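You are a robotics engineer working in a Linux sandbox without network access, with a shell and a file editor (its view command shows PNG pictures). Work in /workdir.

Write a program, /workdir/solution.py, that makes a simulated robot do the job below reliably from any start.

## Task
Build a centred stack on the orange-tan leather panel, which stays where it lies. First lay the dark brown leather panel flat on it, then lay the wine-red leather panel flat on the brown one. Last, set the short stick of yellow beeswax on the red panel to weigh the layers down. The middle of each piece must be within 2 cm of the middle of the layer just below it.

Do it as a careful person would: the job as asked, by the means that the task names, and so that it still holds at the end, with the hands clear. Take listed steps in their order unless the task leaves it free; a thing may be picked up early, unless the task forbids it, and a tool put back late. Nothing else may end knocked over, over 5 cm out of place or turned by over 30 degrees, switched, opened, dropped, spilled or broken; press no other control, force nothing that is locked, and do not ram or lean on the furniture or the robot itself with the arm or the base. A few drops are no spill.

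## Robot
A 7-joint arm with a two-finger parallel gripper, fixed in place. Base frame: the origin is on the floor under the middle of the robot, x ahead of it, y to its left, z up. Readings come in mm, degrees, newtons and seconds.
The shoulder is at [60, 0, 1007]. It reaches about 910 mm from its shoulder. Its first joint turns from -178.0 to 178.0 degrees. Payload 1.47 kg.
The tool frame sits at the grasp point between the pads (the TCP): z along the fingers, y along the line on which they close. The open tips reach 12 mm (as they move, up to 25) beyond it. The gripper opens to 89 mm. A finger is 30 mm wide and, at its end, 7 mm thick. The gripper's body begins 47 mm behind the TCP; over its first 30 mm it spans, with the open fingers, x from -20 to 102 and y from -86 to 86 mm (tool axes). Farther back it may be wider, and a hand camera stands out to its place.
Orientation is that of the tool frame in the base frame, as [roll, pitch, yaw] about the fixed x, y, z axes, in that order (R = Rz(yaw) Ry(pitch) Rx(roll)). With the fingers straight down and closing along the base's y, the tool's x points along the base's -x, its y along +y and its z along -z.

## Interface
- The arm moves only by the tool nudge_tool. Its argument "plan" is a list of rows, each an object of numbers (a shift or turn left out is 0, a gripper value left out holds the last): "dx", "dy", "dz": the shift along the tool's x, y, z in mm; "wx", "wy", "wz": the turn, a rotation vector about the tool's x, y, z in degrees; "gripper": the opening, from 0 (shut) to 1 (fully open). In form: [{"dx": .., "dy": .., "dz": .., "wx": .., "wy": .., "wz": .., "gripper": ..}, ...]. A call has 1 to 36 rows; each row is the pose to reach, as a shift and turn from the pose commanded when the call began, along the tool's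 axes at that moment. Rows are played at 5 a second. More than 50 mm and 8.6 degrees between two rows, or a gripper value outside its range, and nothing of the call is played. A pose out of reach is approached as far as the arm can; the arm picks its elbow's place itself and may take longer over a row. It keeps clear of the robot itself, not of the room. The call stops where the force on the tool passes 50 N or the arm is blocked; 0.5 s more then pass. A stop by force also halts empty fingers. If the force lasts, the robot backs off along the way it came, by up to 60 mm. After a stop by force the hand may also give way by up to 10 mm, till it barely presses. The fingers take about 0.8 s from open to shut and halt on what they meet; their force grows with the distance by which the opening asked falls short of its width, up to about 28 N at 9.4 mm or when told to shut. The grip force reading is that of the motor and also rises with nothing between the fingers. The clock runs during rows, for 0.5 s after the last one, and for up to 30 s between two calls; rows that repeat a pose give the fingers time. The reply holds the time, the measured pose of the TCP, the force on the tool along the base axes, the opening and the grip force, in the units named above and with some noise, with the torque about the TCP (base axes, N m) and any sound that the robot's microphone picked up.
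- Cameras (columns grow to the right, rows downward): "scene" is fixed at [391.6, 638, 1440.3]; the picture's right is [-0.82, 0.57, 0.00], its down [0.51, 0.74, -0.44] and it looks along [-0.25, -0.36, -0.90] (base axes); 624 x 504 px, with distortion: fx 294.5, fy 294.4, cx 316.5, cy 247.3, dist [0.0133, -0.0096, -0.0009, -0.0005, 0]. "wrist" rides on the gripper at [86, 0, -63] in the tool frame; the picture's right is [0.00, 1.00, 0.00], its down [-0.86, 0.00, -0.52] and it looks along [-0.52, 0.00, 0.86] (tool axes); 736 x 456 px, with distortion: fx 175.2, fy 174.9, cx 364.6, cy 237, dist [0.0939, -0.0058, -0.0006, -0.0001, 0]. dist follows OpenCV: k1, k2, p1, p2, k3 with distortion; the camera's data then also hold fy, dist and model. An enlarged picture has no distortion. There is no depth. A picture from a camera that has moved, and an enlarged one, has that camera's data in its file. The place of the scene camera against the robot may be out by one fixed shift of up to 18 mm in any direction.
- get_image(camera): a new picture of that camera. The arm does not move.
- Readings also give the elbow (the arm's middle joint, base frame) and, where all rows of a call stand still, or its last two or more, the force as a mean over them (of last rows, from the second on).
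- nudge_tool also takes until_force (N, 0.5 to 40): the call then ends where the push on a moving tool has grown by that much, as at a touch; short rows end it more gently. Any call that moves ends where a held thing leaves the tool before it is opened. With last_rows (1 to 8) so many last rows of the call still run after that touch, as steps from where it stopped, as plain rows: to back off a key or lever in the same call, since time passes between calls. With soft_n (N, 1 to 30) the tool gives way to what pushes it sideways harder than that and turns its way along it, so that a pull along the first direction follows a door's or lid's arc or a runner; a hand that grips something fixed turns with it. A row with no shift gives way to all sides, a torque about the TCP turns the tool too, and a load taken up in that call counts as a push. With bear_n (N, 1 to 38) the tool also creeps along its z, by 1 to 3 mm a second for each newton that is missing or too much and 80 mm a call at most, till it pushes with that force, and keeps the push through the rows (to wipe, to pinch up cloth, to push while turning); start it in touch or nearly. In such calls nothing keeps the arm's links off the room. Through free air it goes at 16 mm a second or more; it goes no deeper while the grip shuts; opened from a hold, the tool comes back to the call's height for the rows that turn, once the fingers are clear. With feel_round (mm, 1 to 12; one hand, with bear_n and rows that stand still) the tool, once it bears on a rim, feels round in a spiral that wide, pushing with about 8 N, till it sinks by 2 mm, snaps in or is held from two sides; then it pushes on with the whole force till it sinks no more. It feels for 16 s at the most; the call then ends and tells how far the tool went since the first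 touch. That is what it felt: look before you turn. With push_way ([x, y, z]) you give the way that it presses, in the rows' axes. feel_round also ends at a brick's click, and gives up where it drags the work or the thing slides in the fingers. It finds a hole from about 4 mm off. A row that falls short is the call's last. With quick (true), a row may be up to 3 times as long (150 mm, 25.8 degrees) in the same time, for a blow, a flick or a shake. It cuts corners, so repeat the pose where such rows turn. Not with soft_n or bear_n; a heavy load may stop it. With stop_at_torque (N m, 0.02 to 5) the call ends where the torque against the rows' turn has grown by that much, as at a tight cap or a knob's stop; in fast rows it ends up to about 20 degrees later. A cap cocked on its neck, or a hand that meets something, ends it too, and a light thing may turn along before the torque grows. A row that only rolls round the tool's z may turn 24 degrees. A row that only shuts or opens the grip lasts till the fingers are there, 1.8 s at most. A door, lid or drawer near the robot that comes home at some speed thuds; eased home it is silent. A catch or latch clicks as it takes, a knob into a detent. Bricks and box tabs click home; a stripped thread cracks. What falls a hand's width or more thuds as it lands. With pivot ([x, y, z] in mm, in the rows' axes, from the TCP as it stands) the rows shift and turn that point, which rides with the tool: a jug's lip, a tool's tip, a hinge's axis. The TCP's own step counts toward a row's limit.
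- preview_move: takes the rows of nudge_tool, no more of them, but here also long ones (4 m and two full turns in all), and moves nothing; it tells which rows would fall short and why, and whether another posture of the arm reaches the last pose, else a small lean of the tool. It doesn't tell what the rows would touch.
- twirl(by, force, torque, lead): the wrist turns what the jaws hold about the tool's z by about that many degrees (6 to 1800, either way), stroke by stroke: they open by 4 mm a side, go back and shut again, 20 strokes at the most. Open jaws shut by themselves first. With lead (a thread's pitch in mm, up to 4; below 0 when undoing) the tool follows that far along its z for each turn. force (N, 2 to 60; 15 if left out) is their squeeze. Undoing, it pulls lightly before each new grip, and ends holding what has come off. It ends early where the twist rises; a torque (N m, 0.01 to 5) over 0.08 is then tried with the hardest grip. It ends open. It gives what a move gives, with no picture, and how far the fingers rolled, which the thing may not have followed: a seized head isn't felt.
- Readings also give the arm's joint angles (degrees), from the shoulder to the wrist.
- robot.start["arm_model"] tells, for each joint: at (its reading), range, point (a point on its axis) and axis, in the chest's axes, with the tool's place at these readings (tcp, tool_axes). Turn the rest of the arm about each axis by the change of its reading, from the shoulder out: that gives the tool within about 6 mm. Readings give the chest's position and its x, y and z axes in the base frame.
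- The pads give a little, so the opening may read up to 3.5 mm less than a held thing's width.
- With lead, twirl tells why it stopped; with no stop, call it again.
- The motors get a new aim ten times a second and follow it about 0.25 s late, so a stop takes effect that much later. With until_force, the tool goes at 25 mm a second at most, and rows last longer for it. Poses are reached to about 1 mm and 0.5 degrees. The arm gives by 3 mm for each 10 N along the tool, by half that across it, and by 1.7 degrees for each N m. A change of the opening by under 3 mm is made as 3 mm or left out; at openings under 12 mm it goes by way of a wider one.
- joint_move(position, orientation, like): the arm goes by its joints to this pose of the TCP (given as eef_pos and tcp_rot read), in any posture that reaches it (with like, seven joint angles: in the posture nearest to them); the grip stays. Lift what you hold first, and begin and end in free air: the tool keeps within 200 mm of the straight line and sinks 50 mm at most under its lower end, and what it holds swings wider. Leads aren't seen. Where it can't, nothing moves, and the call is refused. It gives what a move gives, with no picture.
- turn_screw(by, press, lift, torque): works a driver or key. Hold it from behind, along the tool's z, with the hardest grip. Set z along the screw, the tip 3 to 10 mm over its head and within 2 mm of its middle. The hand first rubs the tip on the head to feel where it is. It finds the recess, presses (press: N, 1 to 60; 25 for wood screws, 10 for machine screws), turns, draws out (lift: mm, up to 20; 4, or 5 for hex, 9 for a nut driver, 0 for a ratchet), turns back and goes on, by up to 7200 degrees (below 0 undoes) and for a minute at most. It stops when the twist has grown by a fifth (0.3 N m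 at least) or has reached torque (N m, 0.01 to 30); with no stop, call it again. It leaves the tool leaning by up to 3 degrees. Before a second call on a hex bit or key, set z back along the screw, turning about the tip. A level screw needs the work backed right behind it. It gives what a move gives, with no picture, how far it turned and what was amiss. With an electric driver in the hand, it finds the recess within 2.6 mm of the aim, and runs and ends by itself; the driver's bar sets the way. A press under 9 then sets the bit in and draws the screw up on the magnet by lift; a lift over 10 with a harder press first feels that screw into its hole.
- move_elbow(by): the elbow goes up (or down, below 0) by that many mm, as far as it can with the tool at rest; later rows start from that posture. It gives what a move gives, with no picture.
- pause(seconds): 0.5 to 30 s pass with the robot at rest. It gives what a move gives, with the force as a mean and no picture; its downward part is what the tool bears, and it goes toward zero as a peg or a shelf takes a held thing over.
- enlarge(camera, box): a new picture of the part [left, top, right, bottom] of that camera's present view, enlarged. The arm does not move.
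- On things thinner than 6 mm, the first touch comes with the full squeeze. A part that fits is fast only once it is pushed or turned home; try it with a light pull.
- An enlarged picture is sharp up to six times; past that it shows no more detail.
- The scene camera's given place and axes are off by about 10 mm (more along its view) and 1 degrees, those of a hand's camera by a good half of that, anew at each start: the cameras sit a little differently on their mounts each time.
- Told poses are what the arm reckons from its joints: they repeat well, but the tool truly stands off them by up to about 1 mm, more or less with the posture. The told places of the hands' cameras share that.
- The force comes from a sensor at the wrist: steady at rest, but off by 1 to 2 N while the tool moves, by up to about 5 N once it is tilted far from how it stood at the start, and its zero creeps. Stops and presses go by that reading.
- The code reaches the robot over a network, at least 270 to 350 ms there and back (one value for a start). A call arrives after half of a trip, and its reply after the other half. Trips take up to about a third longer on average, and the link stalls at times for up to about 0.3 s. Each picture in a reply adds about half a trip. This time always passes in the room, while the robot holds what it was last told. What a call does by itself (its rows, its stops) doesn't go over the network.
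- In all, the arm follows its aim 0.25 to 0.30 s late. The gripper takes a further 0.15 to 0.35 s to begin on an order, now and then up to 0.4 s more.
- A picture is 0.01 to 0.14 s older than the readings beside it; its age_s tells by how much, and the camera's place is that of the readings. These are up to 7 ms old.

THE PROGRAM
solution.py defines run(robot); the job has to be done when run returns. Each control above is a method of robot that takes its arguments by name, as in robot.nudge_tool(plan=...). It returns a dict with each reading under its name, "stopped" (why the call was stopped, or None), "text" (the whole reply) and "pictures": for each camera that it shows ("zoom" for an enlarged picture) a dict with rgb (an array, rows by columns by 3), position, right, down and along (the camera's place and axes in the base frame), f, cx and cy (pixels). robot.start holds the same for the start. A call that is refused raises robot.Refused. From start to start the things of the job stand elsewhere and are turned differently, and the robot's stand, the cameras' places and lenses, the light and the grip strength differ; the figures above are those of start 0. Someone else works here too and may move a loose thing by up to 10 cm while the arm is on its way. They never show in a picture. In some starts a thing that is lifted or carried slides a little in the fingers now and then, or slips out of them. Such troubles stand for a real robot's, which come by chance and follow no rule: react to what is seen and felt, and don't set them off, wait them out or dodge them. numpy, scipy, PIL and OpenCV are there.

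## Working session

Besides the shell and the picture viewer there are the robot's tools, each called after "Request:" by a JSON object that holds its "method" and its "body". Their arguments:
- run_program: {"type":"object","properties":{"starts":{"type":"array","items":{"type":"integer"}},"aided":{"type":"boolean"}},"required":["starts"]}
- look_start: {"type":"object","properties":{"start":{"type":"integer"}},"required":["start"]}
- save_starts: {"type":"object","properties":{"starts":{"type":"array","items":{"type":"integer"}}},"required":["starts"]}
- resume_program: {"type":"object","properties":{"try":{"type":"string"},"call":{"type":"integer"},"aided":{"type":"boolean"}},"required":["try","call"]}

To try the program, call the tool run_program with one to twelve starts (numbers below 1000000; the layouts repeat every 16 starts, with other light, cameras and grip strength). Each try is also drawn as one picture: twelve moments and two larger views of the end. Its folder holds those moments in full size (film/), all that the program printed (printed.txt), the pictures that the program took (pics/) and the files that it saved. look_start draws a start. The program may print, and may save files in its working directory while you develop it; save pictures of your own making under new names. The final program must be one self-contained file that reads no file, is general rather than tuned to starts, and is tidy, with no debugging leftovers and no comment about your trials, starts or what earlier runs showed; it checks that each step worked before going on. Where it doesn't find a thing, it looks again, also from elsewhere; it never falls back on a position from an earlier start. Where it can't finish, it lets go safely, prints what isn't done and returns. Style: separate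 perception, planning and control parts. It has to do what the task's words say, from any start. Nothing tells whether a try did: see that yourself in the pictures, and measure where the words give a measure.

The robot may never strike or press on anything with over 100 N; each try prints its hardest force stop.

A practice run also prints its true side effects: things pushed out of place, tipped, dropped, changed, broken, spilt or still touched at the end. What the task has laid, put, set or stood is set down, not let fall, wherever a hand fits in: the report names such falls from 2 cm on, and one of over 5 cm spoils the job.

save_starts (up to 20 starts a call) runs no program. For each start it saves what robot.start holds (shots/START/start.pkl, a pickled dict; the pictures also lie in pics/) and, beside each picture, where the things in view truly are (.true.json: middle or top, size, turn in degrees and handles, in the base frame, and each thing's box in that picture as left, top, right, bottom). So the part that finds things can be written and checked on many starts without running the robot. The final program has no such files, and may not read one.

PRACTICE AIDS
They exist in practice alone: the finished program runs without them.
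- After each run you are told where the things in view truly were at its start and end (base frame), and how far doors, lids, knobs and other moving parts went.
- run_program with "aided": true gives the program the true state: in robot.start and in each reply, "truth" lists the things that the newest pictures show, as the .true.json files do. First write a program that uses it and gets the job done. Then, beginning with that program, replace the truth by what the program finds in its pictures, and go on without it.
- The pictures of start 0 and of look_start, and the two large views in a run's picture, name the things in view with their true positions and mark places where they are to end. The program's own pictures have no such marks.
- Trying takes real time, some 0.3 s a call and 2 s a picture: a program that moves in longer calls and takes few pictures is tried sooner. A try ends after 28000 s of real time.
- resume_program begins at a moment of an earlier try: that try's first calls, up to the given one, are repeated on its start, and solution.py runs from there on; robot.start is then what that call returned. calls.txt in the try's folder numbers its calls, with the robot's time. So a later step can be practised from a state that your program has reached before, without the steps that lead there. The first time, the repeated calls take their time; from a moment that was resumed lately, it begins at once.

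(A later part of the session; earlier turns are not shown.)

Request:
{"method": "resume_program", "body": {"try": "007_start2", "call": 15, "aided": true}}

```text
start 2: the program ran to its end; ended at 26 s after 2 calls; force stops 0; side effects: panel brown is still touched; picture: runs/008_start2/film.png
truly, at the start (base frame, mm): stiff leather panel middle [186.0, 500.0, 761.0], turned -139.0 degrees; stiff leather panel middle [158.0, 747.0, 761.0], turned 117.0 degrees; stiff leather panel middle [432.0, 510.0, 761.0], turned -130.0 degrees; beeswax block middle [39.0, 556.0, 770.0], turned -118.0 degrees; felt dauber middle [124.0, 421.0, 787.0], turned -135.0 degrees; nail brush middle [216.0, 329.0, 777.0], turned -45.0 degrees; stiff leather panel middle [322.0, 506.0, 761.0], turned -137.0 degrees; empty bobbin middle [353.0, 354.0, 766.0], turned -55.0 degrees; empty bobbin middle [389.0, 389.0, 766.0], turned -95.0 degrees; empty bobbin middle [424.0, 424.0, 766.0], turned -135.0 degrees; two-way coil zip middle [373.0, 674.0, 764.0], turned -135.0 degrees; zip tape middle [337.0, 721.0, 762.0], turned to -0.0 degrees (shut 0.0, open 100.0); zip tape middle [411.0, 628.0, 762.0], turned to 0.0 degrees (shut 0.0, open 100.0); zip tape middle [300.0, 768.0, 761.0], turned to 0.0 degrees (shut 0.0, open 100.0)
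truly, at the end (base frame, mm): stiff leather panel middle [183.0, 512.0, 826.0], turned -145.0 degrees; stiff leather panel middle [158.0, 747.0, 761.0], turned 117.0 degrees; stiff leather panel middle [432.0, 510.0, 761.0], turned -130.0 degrees; beeswax block middle [39.0, 556.0, 770.0], turned -118.0 degrees; felt dauber middle [124.0, 421.0, 787.0], turned -135.0 degrees; stiff leather panel middle [322.0, 506.0, 761.0], turned -137.0 degrees; nail brush middle [216.0, 329.0, 777.0], turned -45.0 degrees; empty bobbin middle [353.0, 354.0, 766.0], turned -55.0 degrees; empty bobbin middle [389.0, 389.0, 766.0], turned -95.0 degrees; two-way coil zip middle [373.0, 674.0, 764.0], turned -135.0 degrees; zip tape middle [411.0, 628.0, 762.0], turned to 0.0 degrees (shut 0.0, open 100.0); zip tape middle [337.0, 721.0, 762.0], turned to -0.0 degrees (shut 0.0, open 100.0); empty bobbin middle [424.0, 424.0, 766.0], turned -135.0 degrees; zip pull middle [405.0, 675.0, 765.0], turned to -0.0 degrees (shut 0.0, open 165.0); zip slider middle [410.0, 669.0, 762.0], slid to 0.0 (shut 0.0, open 103.0); zip tape middle [449.0, 584.0, 762.0], turned to -0.0 degrees (shut 0.0, open 100.0)
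truly, parts that move: zip tape turns from 0 (shut) to 100 (open) degrees: -0 at the start, -0 to -0 on the way, -0 at the end; zip tape turns from 0 (shut) to 100 (open) degrees: 0 at the start, 0 to 0 on the way, 0 at the end; zip tape turns from 0 (shut) to 100 (open) degrees: 0 at the start, 0 to 0 on the way, 0 at the end; zip pull turns from 0 (shut) to 165 (open) degrees: -0 at the start, -0 to -0 on the way, -0 at the end; zip tape turns from 0 (shut) to 100 (open) degrees: 0 at the start, 0 to 0 on the way, 0 at the end; zip tape turns from 0 (shut) to 100 (open) degrees: -0.1 at the start, -0.1 to -0.1 on the way, -0.1 at the end; zip tape turns from 0 (shut) to 100 (open) degrees: -0 at the start, -0 to -0 on the way, -0 at the end; zip tape turns from 0 (shut) to 100 (open) degrees: 0 at the start, 0 to 0 on the way, 0 at the end
t: 24.6
eef_pos: [183.0, 502.3, 850.0]
tcp_rot: [179.9, -23.7, 131.0]
wrist_force: [0.2, 0.9, -0.1]
torque: [-0.08, 0.05, 0.05]
width: 66.1
grip_force: 25.8
joint angles: [173.5, -75.9, -90.4, 122.3, -70.9, 59.5, -18.5]
elbow: [348.0, 20.0, 1078.0]
joints allow a turn about the tool's z of: [200.0, -160.0]
chest position: [-0.0, -0.0, 1006.9]
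chest axes: [[1.0, 0.0, 0.0], [0.0, 1.0, 0.0], [0.0, 0.0, 1.0]]
dict_keys(['stopped', 'text', 'would fall short', 'truth', 'pictures']) would fall short: row 1, 2, 3, 4, 5, 6, 7, 8, 9, 10, 11, 12, 13, 14 (row 1: joint 1 at its end (1 is at the shoulder); short by 4.0 mm and 2.0 degrees; another posture of the arm reaches the last pose)
short [  53.4 -217.9   -0.4] 614.7879925747498
t: 26.0
eef_pos: [180.4, 514.4, 849.6]
tcp_rot: [180.0, -23.8, 125.2]
wrist_force: [0.1, 0.6, 0.3]
torque: [-0.06, 0.04, 0.03]
width: 66.1
grip_force: 25.1
joint angles: [175.4, -74.3, -91.5, 121.7, -72.9, 57.2, -10.9]
elbow: [346.1, 30.0, 1084.9]
out of reach, approached as far as the arm can: row 1 (row 1: joint 1 at its end (1 is at the shoulder); short by 4.0 mm and 2.0 degrees)
joints allow a turn about the tool's z of: [180.0, -160.0]
chest position: [-0.0, -0.0, 1006.9]
chest axes: [[1.0, 0.0, 0.0], [0.0, 1.0, 0.0], [0.0, 0.0, 1.0]]
```

```bash
cd /workdir; cat > dev/look1.py <<'EOF'
import pickle,numpy as np,cv2,sys
def proj(c,P):
    d=P-c['position'];z=d@c['along'];x=d@c['right']/z;y=d@c['down']/z
    k=c.get('dist',np.zeros(5));r=x*x+y*y;g=1+k[0]*r+k[1]*r*r
    u=c['cx']+c['f']*(x*g+2*k[2]*x*y+k[3]*(r+2*x*x));v=c['cy']+c.get('fy',c['f'])*(y*g+k[2]*(r+2*y*y)+2*k[3]*x*y)
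    u[(z<1)|(r>6)]=-9
    return u.astype('f4'),v.astype('f4')
rows=[]
for s in [4,9,15,13]:
    V=pickle.load(open(f'runs/007_start{s}/views.pkl','rb'))[:4]
    cen=np.mean([t['centre'] for t in V[1]['truth'] if 'panel' in t['name'] or 'wax' in t['name']],0)
    X,Y=np.meshgrid(np.arange(-360,360,2.),np.arange(340,-340,-2.))
    P=np.dstack([X+cen[0],Y+cen[1],X*0+763])
    rows.append(np.hstack([cv2.remap(v['pic']['rgb'][:,:,::-1],*proj(v['pic'],P),1) for v in V]))
cv2.imwrite('pics/a.png',np.vstack(rows))
EOF
python3 dev/look1.py
```

```text
(no output)
```

View /workdir/pics/a.png

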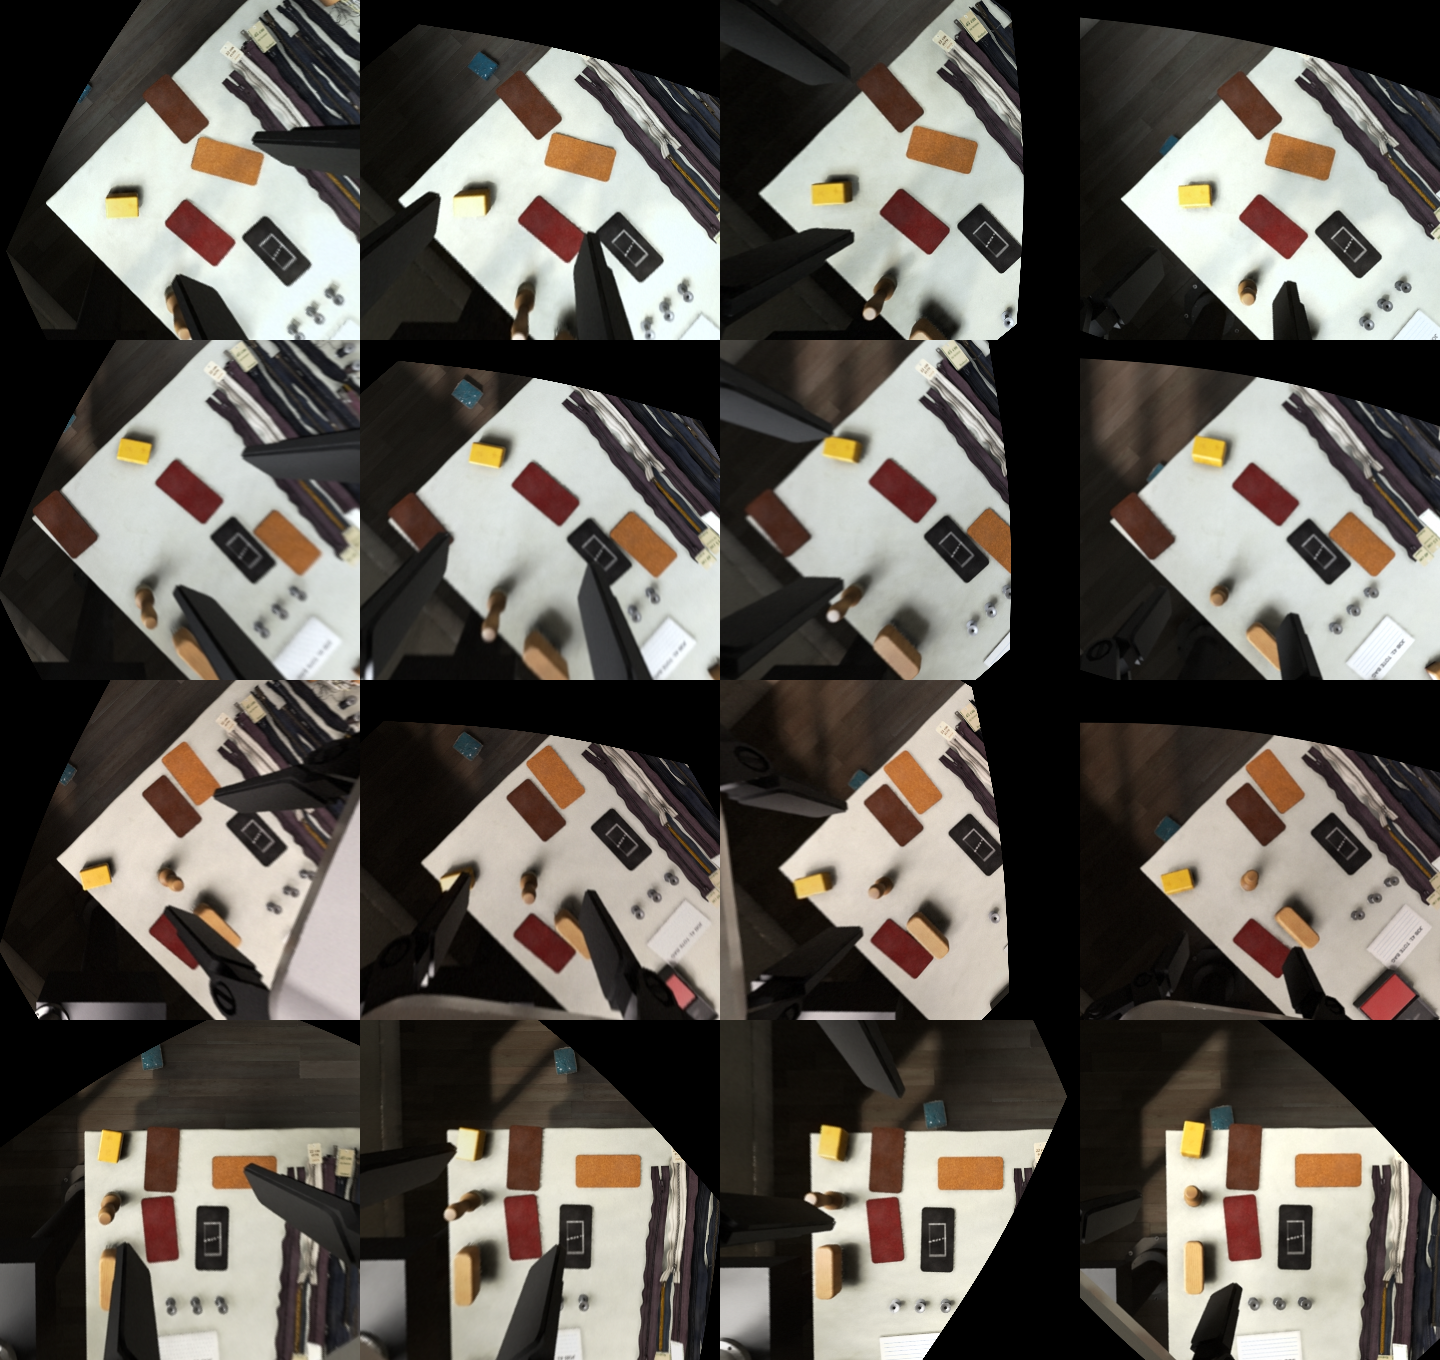

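Request:
{"method": "save_starts", "body": {"starts": [16,17,18,19,20,21,22,23,24,25,26,27,28,29,30,31,35,37,42,45]}}

```text
shots/16: start.pkl, pics/000_scene.true.json, pics/000_wrist.true.json
shots/17: start.pkl, pics/000_scene.true.json, pics/000_wrist.true.json
shots/18: start.pkl, pics/000_scene.true.json, pics/000_wrist.true.json
shots/19: start.pkl, pics/000_scene.true.json, pics/000_wrist.true.json
shots/20: start.pkl, pics/000_scene.true.json, pics/000_wrist.true.json
shots/21: start.pkl, pics/000_scene.true.json, pics/000_wrist.true.json
shots/22: start.pkl, pics/000_scene.true.json, pics/000_wrist.true.json
shots/23: start.pkl, pics/000_scene.true.json, pics/000_wrist.true.json
shots/24: start.pkl, pics/000_scene.true.json, pics/000_wrist.true.json
shots/25: start.pkl, pics/000_scene.true.json, pics/000_wrist.true.json
shots/26: start.pkl, pics/000_scene.true.json, pics/000_wrist.true.json
shots/27: start.pkl, pics/000_scene.true.json, pics/000_wrist.true.json
shots/28: start.pkl, pics/000_scene.true.json, pics/000_wrist.true.json
shots/29: start.pkl, pics/000_scene.true.json, pics/000_wrist.true.json
shots/30: start.pkl, pics/000_scene.true.json, pics/000_wrist.true.json
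shots/31: start.pkl, pics/000_scene.true.json, pics/000_wrist.true.json
shots/35: start.pkl, pics/000_scene.true.json, pics/000_wrist.true.json
shots/37: start.pkl, pics/000_scene.true.json, pics/000_wrist.true.json
shots/42: start.pkl, pics/000_scene.true.json, pics/000_wrist.true.json
shots/45: start.pkl, pics/000_scene.true.json, pics/000_wrist.true.json
```

```bash
cd /workdir; cat > dev/col.py <<'EOF'
import pickle,numpy as np,cv2,glob,json,os
exec(open('dev/look1.py').read().split('rows=[]')[0])
def white(rgb):
    s=cv2.resize(rgb,None,fx=.25,fy=.25,interpolation=cv2.INTER_AREA).reshape(-1,3).astype('f4')
    hi,lo=s.max(1),s.min(1)
    s=s[hi-lo<0.3*hi]; l=s.sum(1)
    return np.median(s[l>0.8*np.percentile(l,96)],0)
D={}
def add(c,truth,tag,cam):
    w=white(c['rgb'])
    pan=[t for t in truth if 'panel' in t['name']]
    its=[]
    if len(pan)>=3: its+=list(zip(['brown','orange','red'],pan))
    its+=[(t['name'],t) for t in truth if t['name'] in('beeswax block','nail brush','felt dauber')]
    for k,t in its:
        a=np.radians(t['yaw']);ex=np.array([np.cos(a),np.sin(a),0]);ey=np.array([-ex[1],ex[0],0])
        u,v=np.meshgrid(np.linspace(-.2,.2,7),np.linspace(-.2,.2,7))
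        P=np.array([*t['centre'][:2],t['foot_top_z'][1]])+u[...,None]*ex*t['size'][0]+v[...,None]*ey*t['size'][1]
        U,V=proj(c,P)
        if U.min()<0 or V.min()<0 or U.max()>c['rgb'].shape[1]-1 or V.max()>c['rgb'].shape[0]-1: continue
        col=np.median(cv2.remap(c['rgb'],U,V,1).reshape(-1,3),0)/w
        h=cv2.cvtColor(col[None,None].astype('f4'),cv2.COLOR_RGB2HSV)[0,0]; h[0]=(h[0]+180)%360-180
        D.setdefault((cam,k),[]).append((*h,tag))
for d in glob.glob('shots/*'):
    s=pickle.load(open(d+'/start.pkl','rb'))
    for cam in ['wrist']:
        add(s['pictures'][cam],json.load(open(f'{d}/pics/000_{cam}.true.json'))['things'],d,cam)
for f in glob.glob('runs/007*/views.pkl'):
    for v in pickle.load(open(f,'rb'))[:6]: add(v['pic'],v['truth'],f,'run')
import matplotlib; matplotlib.use('Agg'); import matplotlib.pyplot as plt
fig,ax=plt.subplots(1,2,figsize=(13,6))
C={'brown':'saddlebrown','orange':'orange','red':'red','beeswax block':'y','nail brush':'g','felt dauber':'c'}
for (cam,k),L in D.items():
    A=np.array([l[:3] for l in L])
    ax[0].scatter(A[:,0],A[:,1],c=C[k],marker='o' if cam=='run' else 'x',s=14);ax[1].scatter(A[:,0],A[:,2],c=C[k],marker='o' if cam=='run' else 'x',s=14)
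for a in ax:a.set_xlim(-30,80);a.grid()
plt.tight_layout();plt.savefig('pics/a.png',dpi=90)
EOF
python3 dev/col.py; python3 - <<'EOF'
import json
for a,b in [(0,16),(3,19),(3,35),(5,21),(5,37),(13,45)]:
    print([[t['centre'][:2]+[t['yaw']] for t in json.load(open(f'/workdir/shots/{i}/pics/000_scene.true.json'))['things'][:4]] for i in (a,b)])
EOF
```

```text
[[[496.0, 363.0, 176.0], [607.0, 440.0, -106.0], [669.0, 235.0, -175.0], [382.0, 441.0, -8.0]], [[496.0, 363.0, 176.0], [607.0, 440.0, -106.0], [669.0, 235.0, -175.0], [382.0, 441.0, -8.0]]]
[[[112.0, 485.0, -139.0], [214.0, 571.0, -11.0], [267.0, 325.0, -130.0], [-5.0, 445.0, -174.0]], [[112.0, 485.0, -139.0], [214.0, 571.0, -11.0], [267.0, 325.0, -130.0], [-5.0, 445.0, -174.0]]]
[[[112.0, 485.0, -139.0], [214.0, 571.0, -11.0], [267.0, 325.0, -130.0], [-5.0, 445.0, -174.0]], [[112.0, 485.0, -139.0], [214.0, 571.0, -11.0], [267.0, 325.0, -130.0], [-5.0, 445.0, -174.0]]]
[[[525.0, 219.0, 176.0], [464.0, 364.0, 80.0], [438.0, 98.0, -175.0], [311.0, 406.0, -78.0]], [[525.0, 219.0, 176.0], [464.0, 364.0, 80.0], [438.0, 98.0, -175.0], [311.0, 406.0, -78.0]]]
[[[525.0, 219.0, 176.0], [464.0, 364.0, 80.0], [438.0, 98.0, -175.0], [311.0, 406.0, -78.0]], [[525.0, 219.0, 176.0], [464.0, 364.0, 80.0], [438.0, 98.0, -175.0], [311.0, 406.0, -78.0]]]
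[[[435.0, 440.0, 176.0], [602.0, 412.0, 90.0], [430.0, 300.0, -175.0], [335.0, 470.0, -100.0]], [[435.0, 440.0, 176.0], [602.0, 412.0, 90.0], [430.0, 300.0, -175.0], [335.0, 470.0, -100.0]]]Traceback (most recent call last):
  File "/workdir/dev/col.py", line 30, in <module>
    import matplotlib; matplotlib.use('Agg'); import matplotlib.pyplot as plt
    ^^^^^^^^^^^^^^^^^
ModuleNotFoundError: No module named 'matplotlib'
```

View /workdir/pics/a.png

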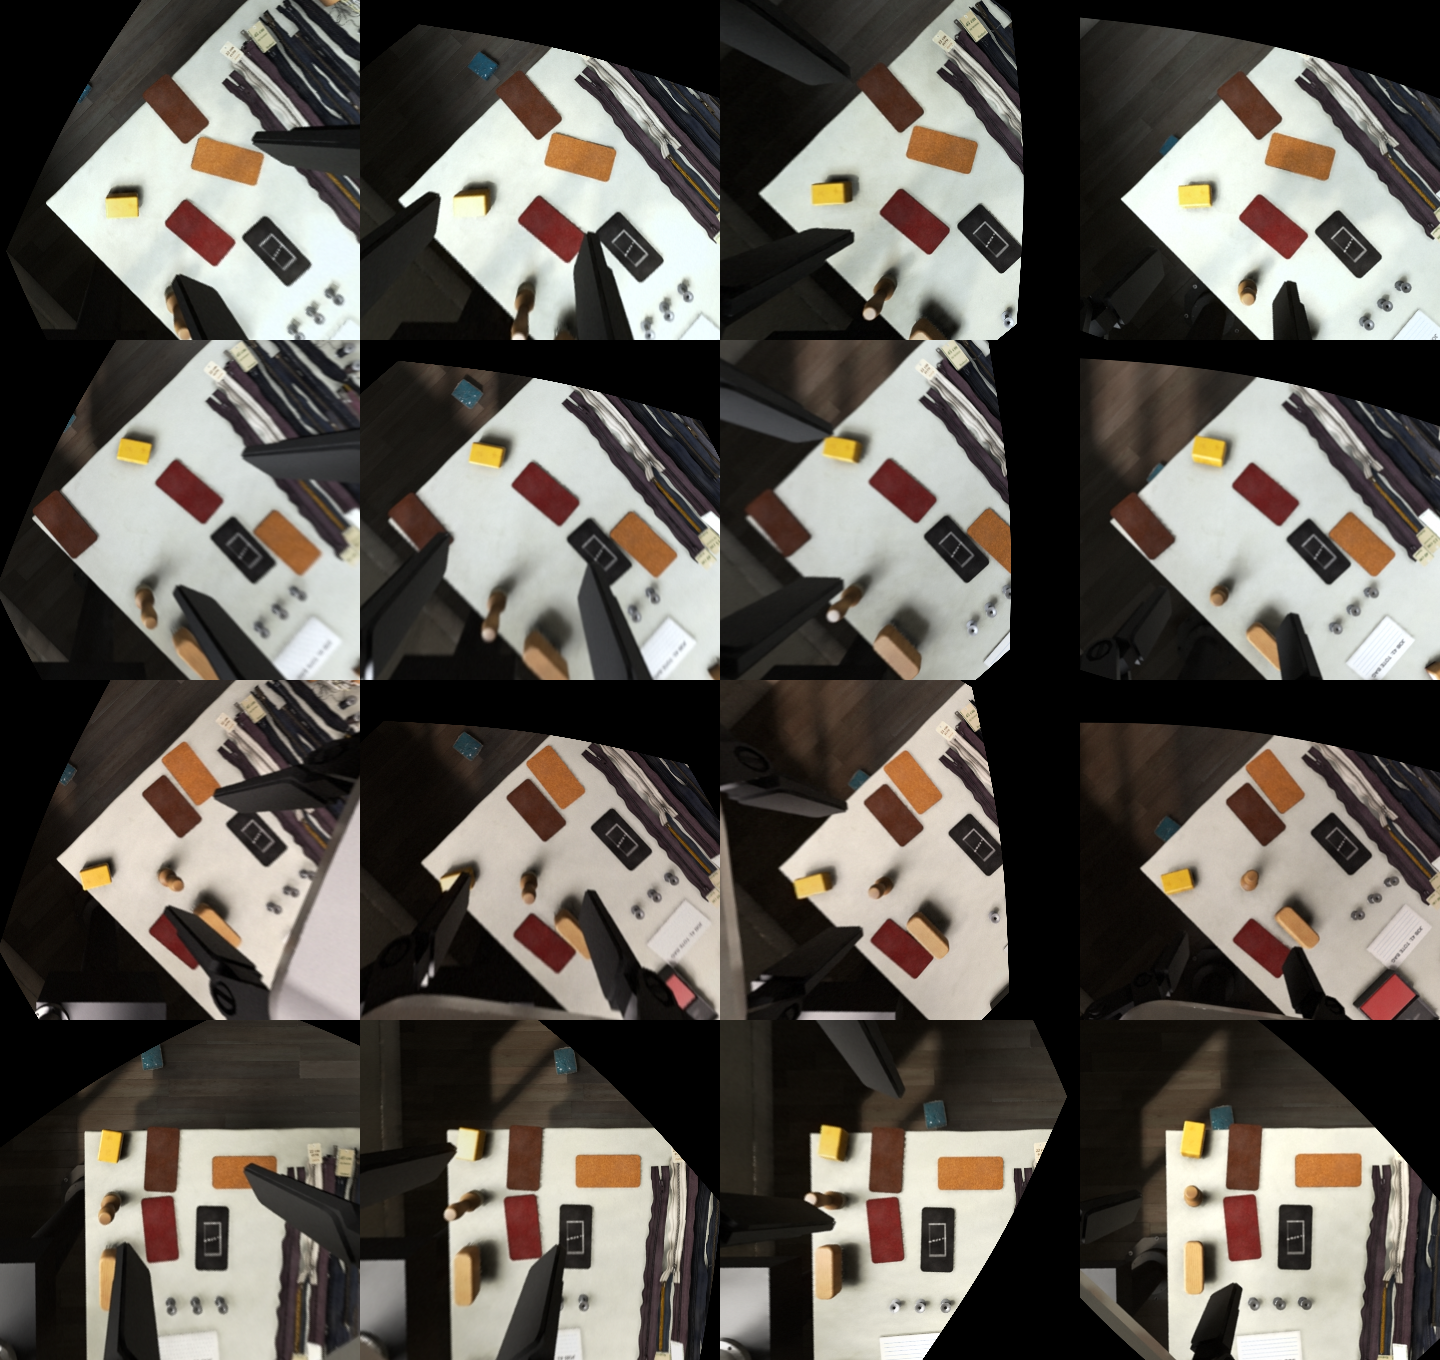

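```bash
cd /workdir; python3 - <<'EOF'
s=open('dev/col.py').read().split('import matplotlib')[0]
s+='''
for (cam,k),L in sorted(D.items()):
    A=np.array([l[:3] for l in L]); q=np.percentile(A,[0,8,50,92,100],axis=0)
    print(cam,k,len(A),'H',q[:,0].round(0),'S',q[:,1].round(2),'V',q[:,2].round(2))
'''
open('dev/col.py','w').write(s)
EOF
python3 dev/col.py
```

```text
run beeswax block 32 H [-125.   38.   45.   52.   66.] S [0.08 0.16 0.67 0.77 0.78] V [0.17 0.74 1.1  1.16 1.22]
run brown 36 H [ 8. 13. 15. 17. 17.] S [0.53 0.54 0.57 0.59 0.65] V [0.19 0.23 0.35 0.41 0.44]
run felt dauber 29 H [-110.   11.   28.   33.   61.] S [0.01 0.05 0.37 0.49 0.52] V [0.08 0.18 0.7  0.98 1.01]
run nail brush 16 H [24. 27. 31. 37. 48.] S [0.03 0.18 0.44 0.49 0.52] V [0.07 0.15 0.93 1.   1.02]
run orange 31 H [17. 25. 26. 27. 51.] S [0.2  0.64 0.67 0.69 0.72] V [0.29 0.52 0.77 0.84 0.88]
run red 29 H [-2. -1.  0.  2. 52.] S [0.21 0.63 0.66 0.67 0.67] V [0.03 0.33 0.46 0.52 0.55]
wrist beeswax block 25 H [39. 42. 45. 49. 54.] S [0.54 0.67 0.77 0.79 0.8 ] V [0.69 0.91 1.04 1.1  1.13]
wrist brown 28 H [-8. 12. 15. 16. 16.] S [0.17 0.53 0.56 0.59 0.61] V [0.22 0.27 0.32 0.36 0.45]
wrist felt dauber 27 H [ 20.  27.  29.  34. 116.] S [0.01 0.19 0.49 0.53 0.54] V [0.13 0.45 0.65 0.78 0.92]
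wrist nail brush 29 H [28. 28. 30. 33. 37.] S [0.41 0.47 0.51 0.53 0.58] V [0.55 0.71 0.87 0.98 1.03]
wrist orange 31 H [-118.  -50.   25.   26.   28.] S [0.03 0.06 0.68 0.7  0.71] V [0.17 0.28 0.7  0.8  0.87]
wrist red 33 H [-3. -1.  0.  2.  9.] S [0.39 0.6  0.66 0.68 0.69] V [0.23 0.33 0.4  0.49 0.53]
```

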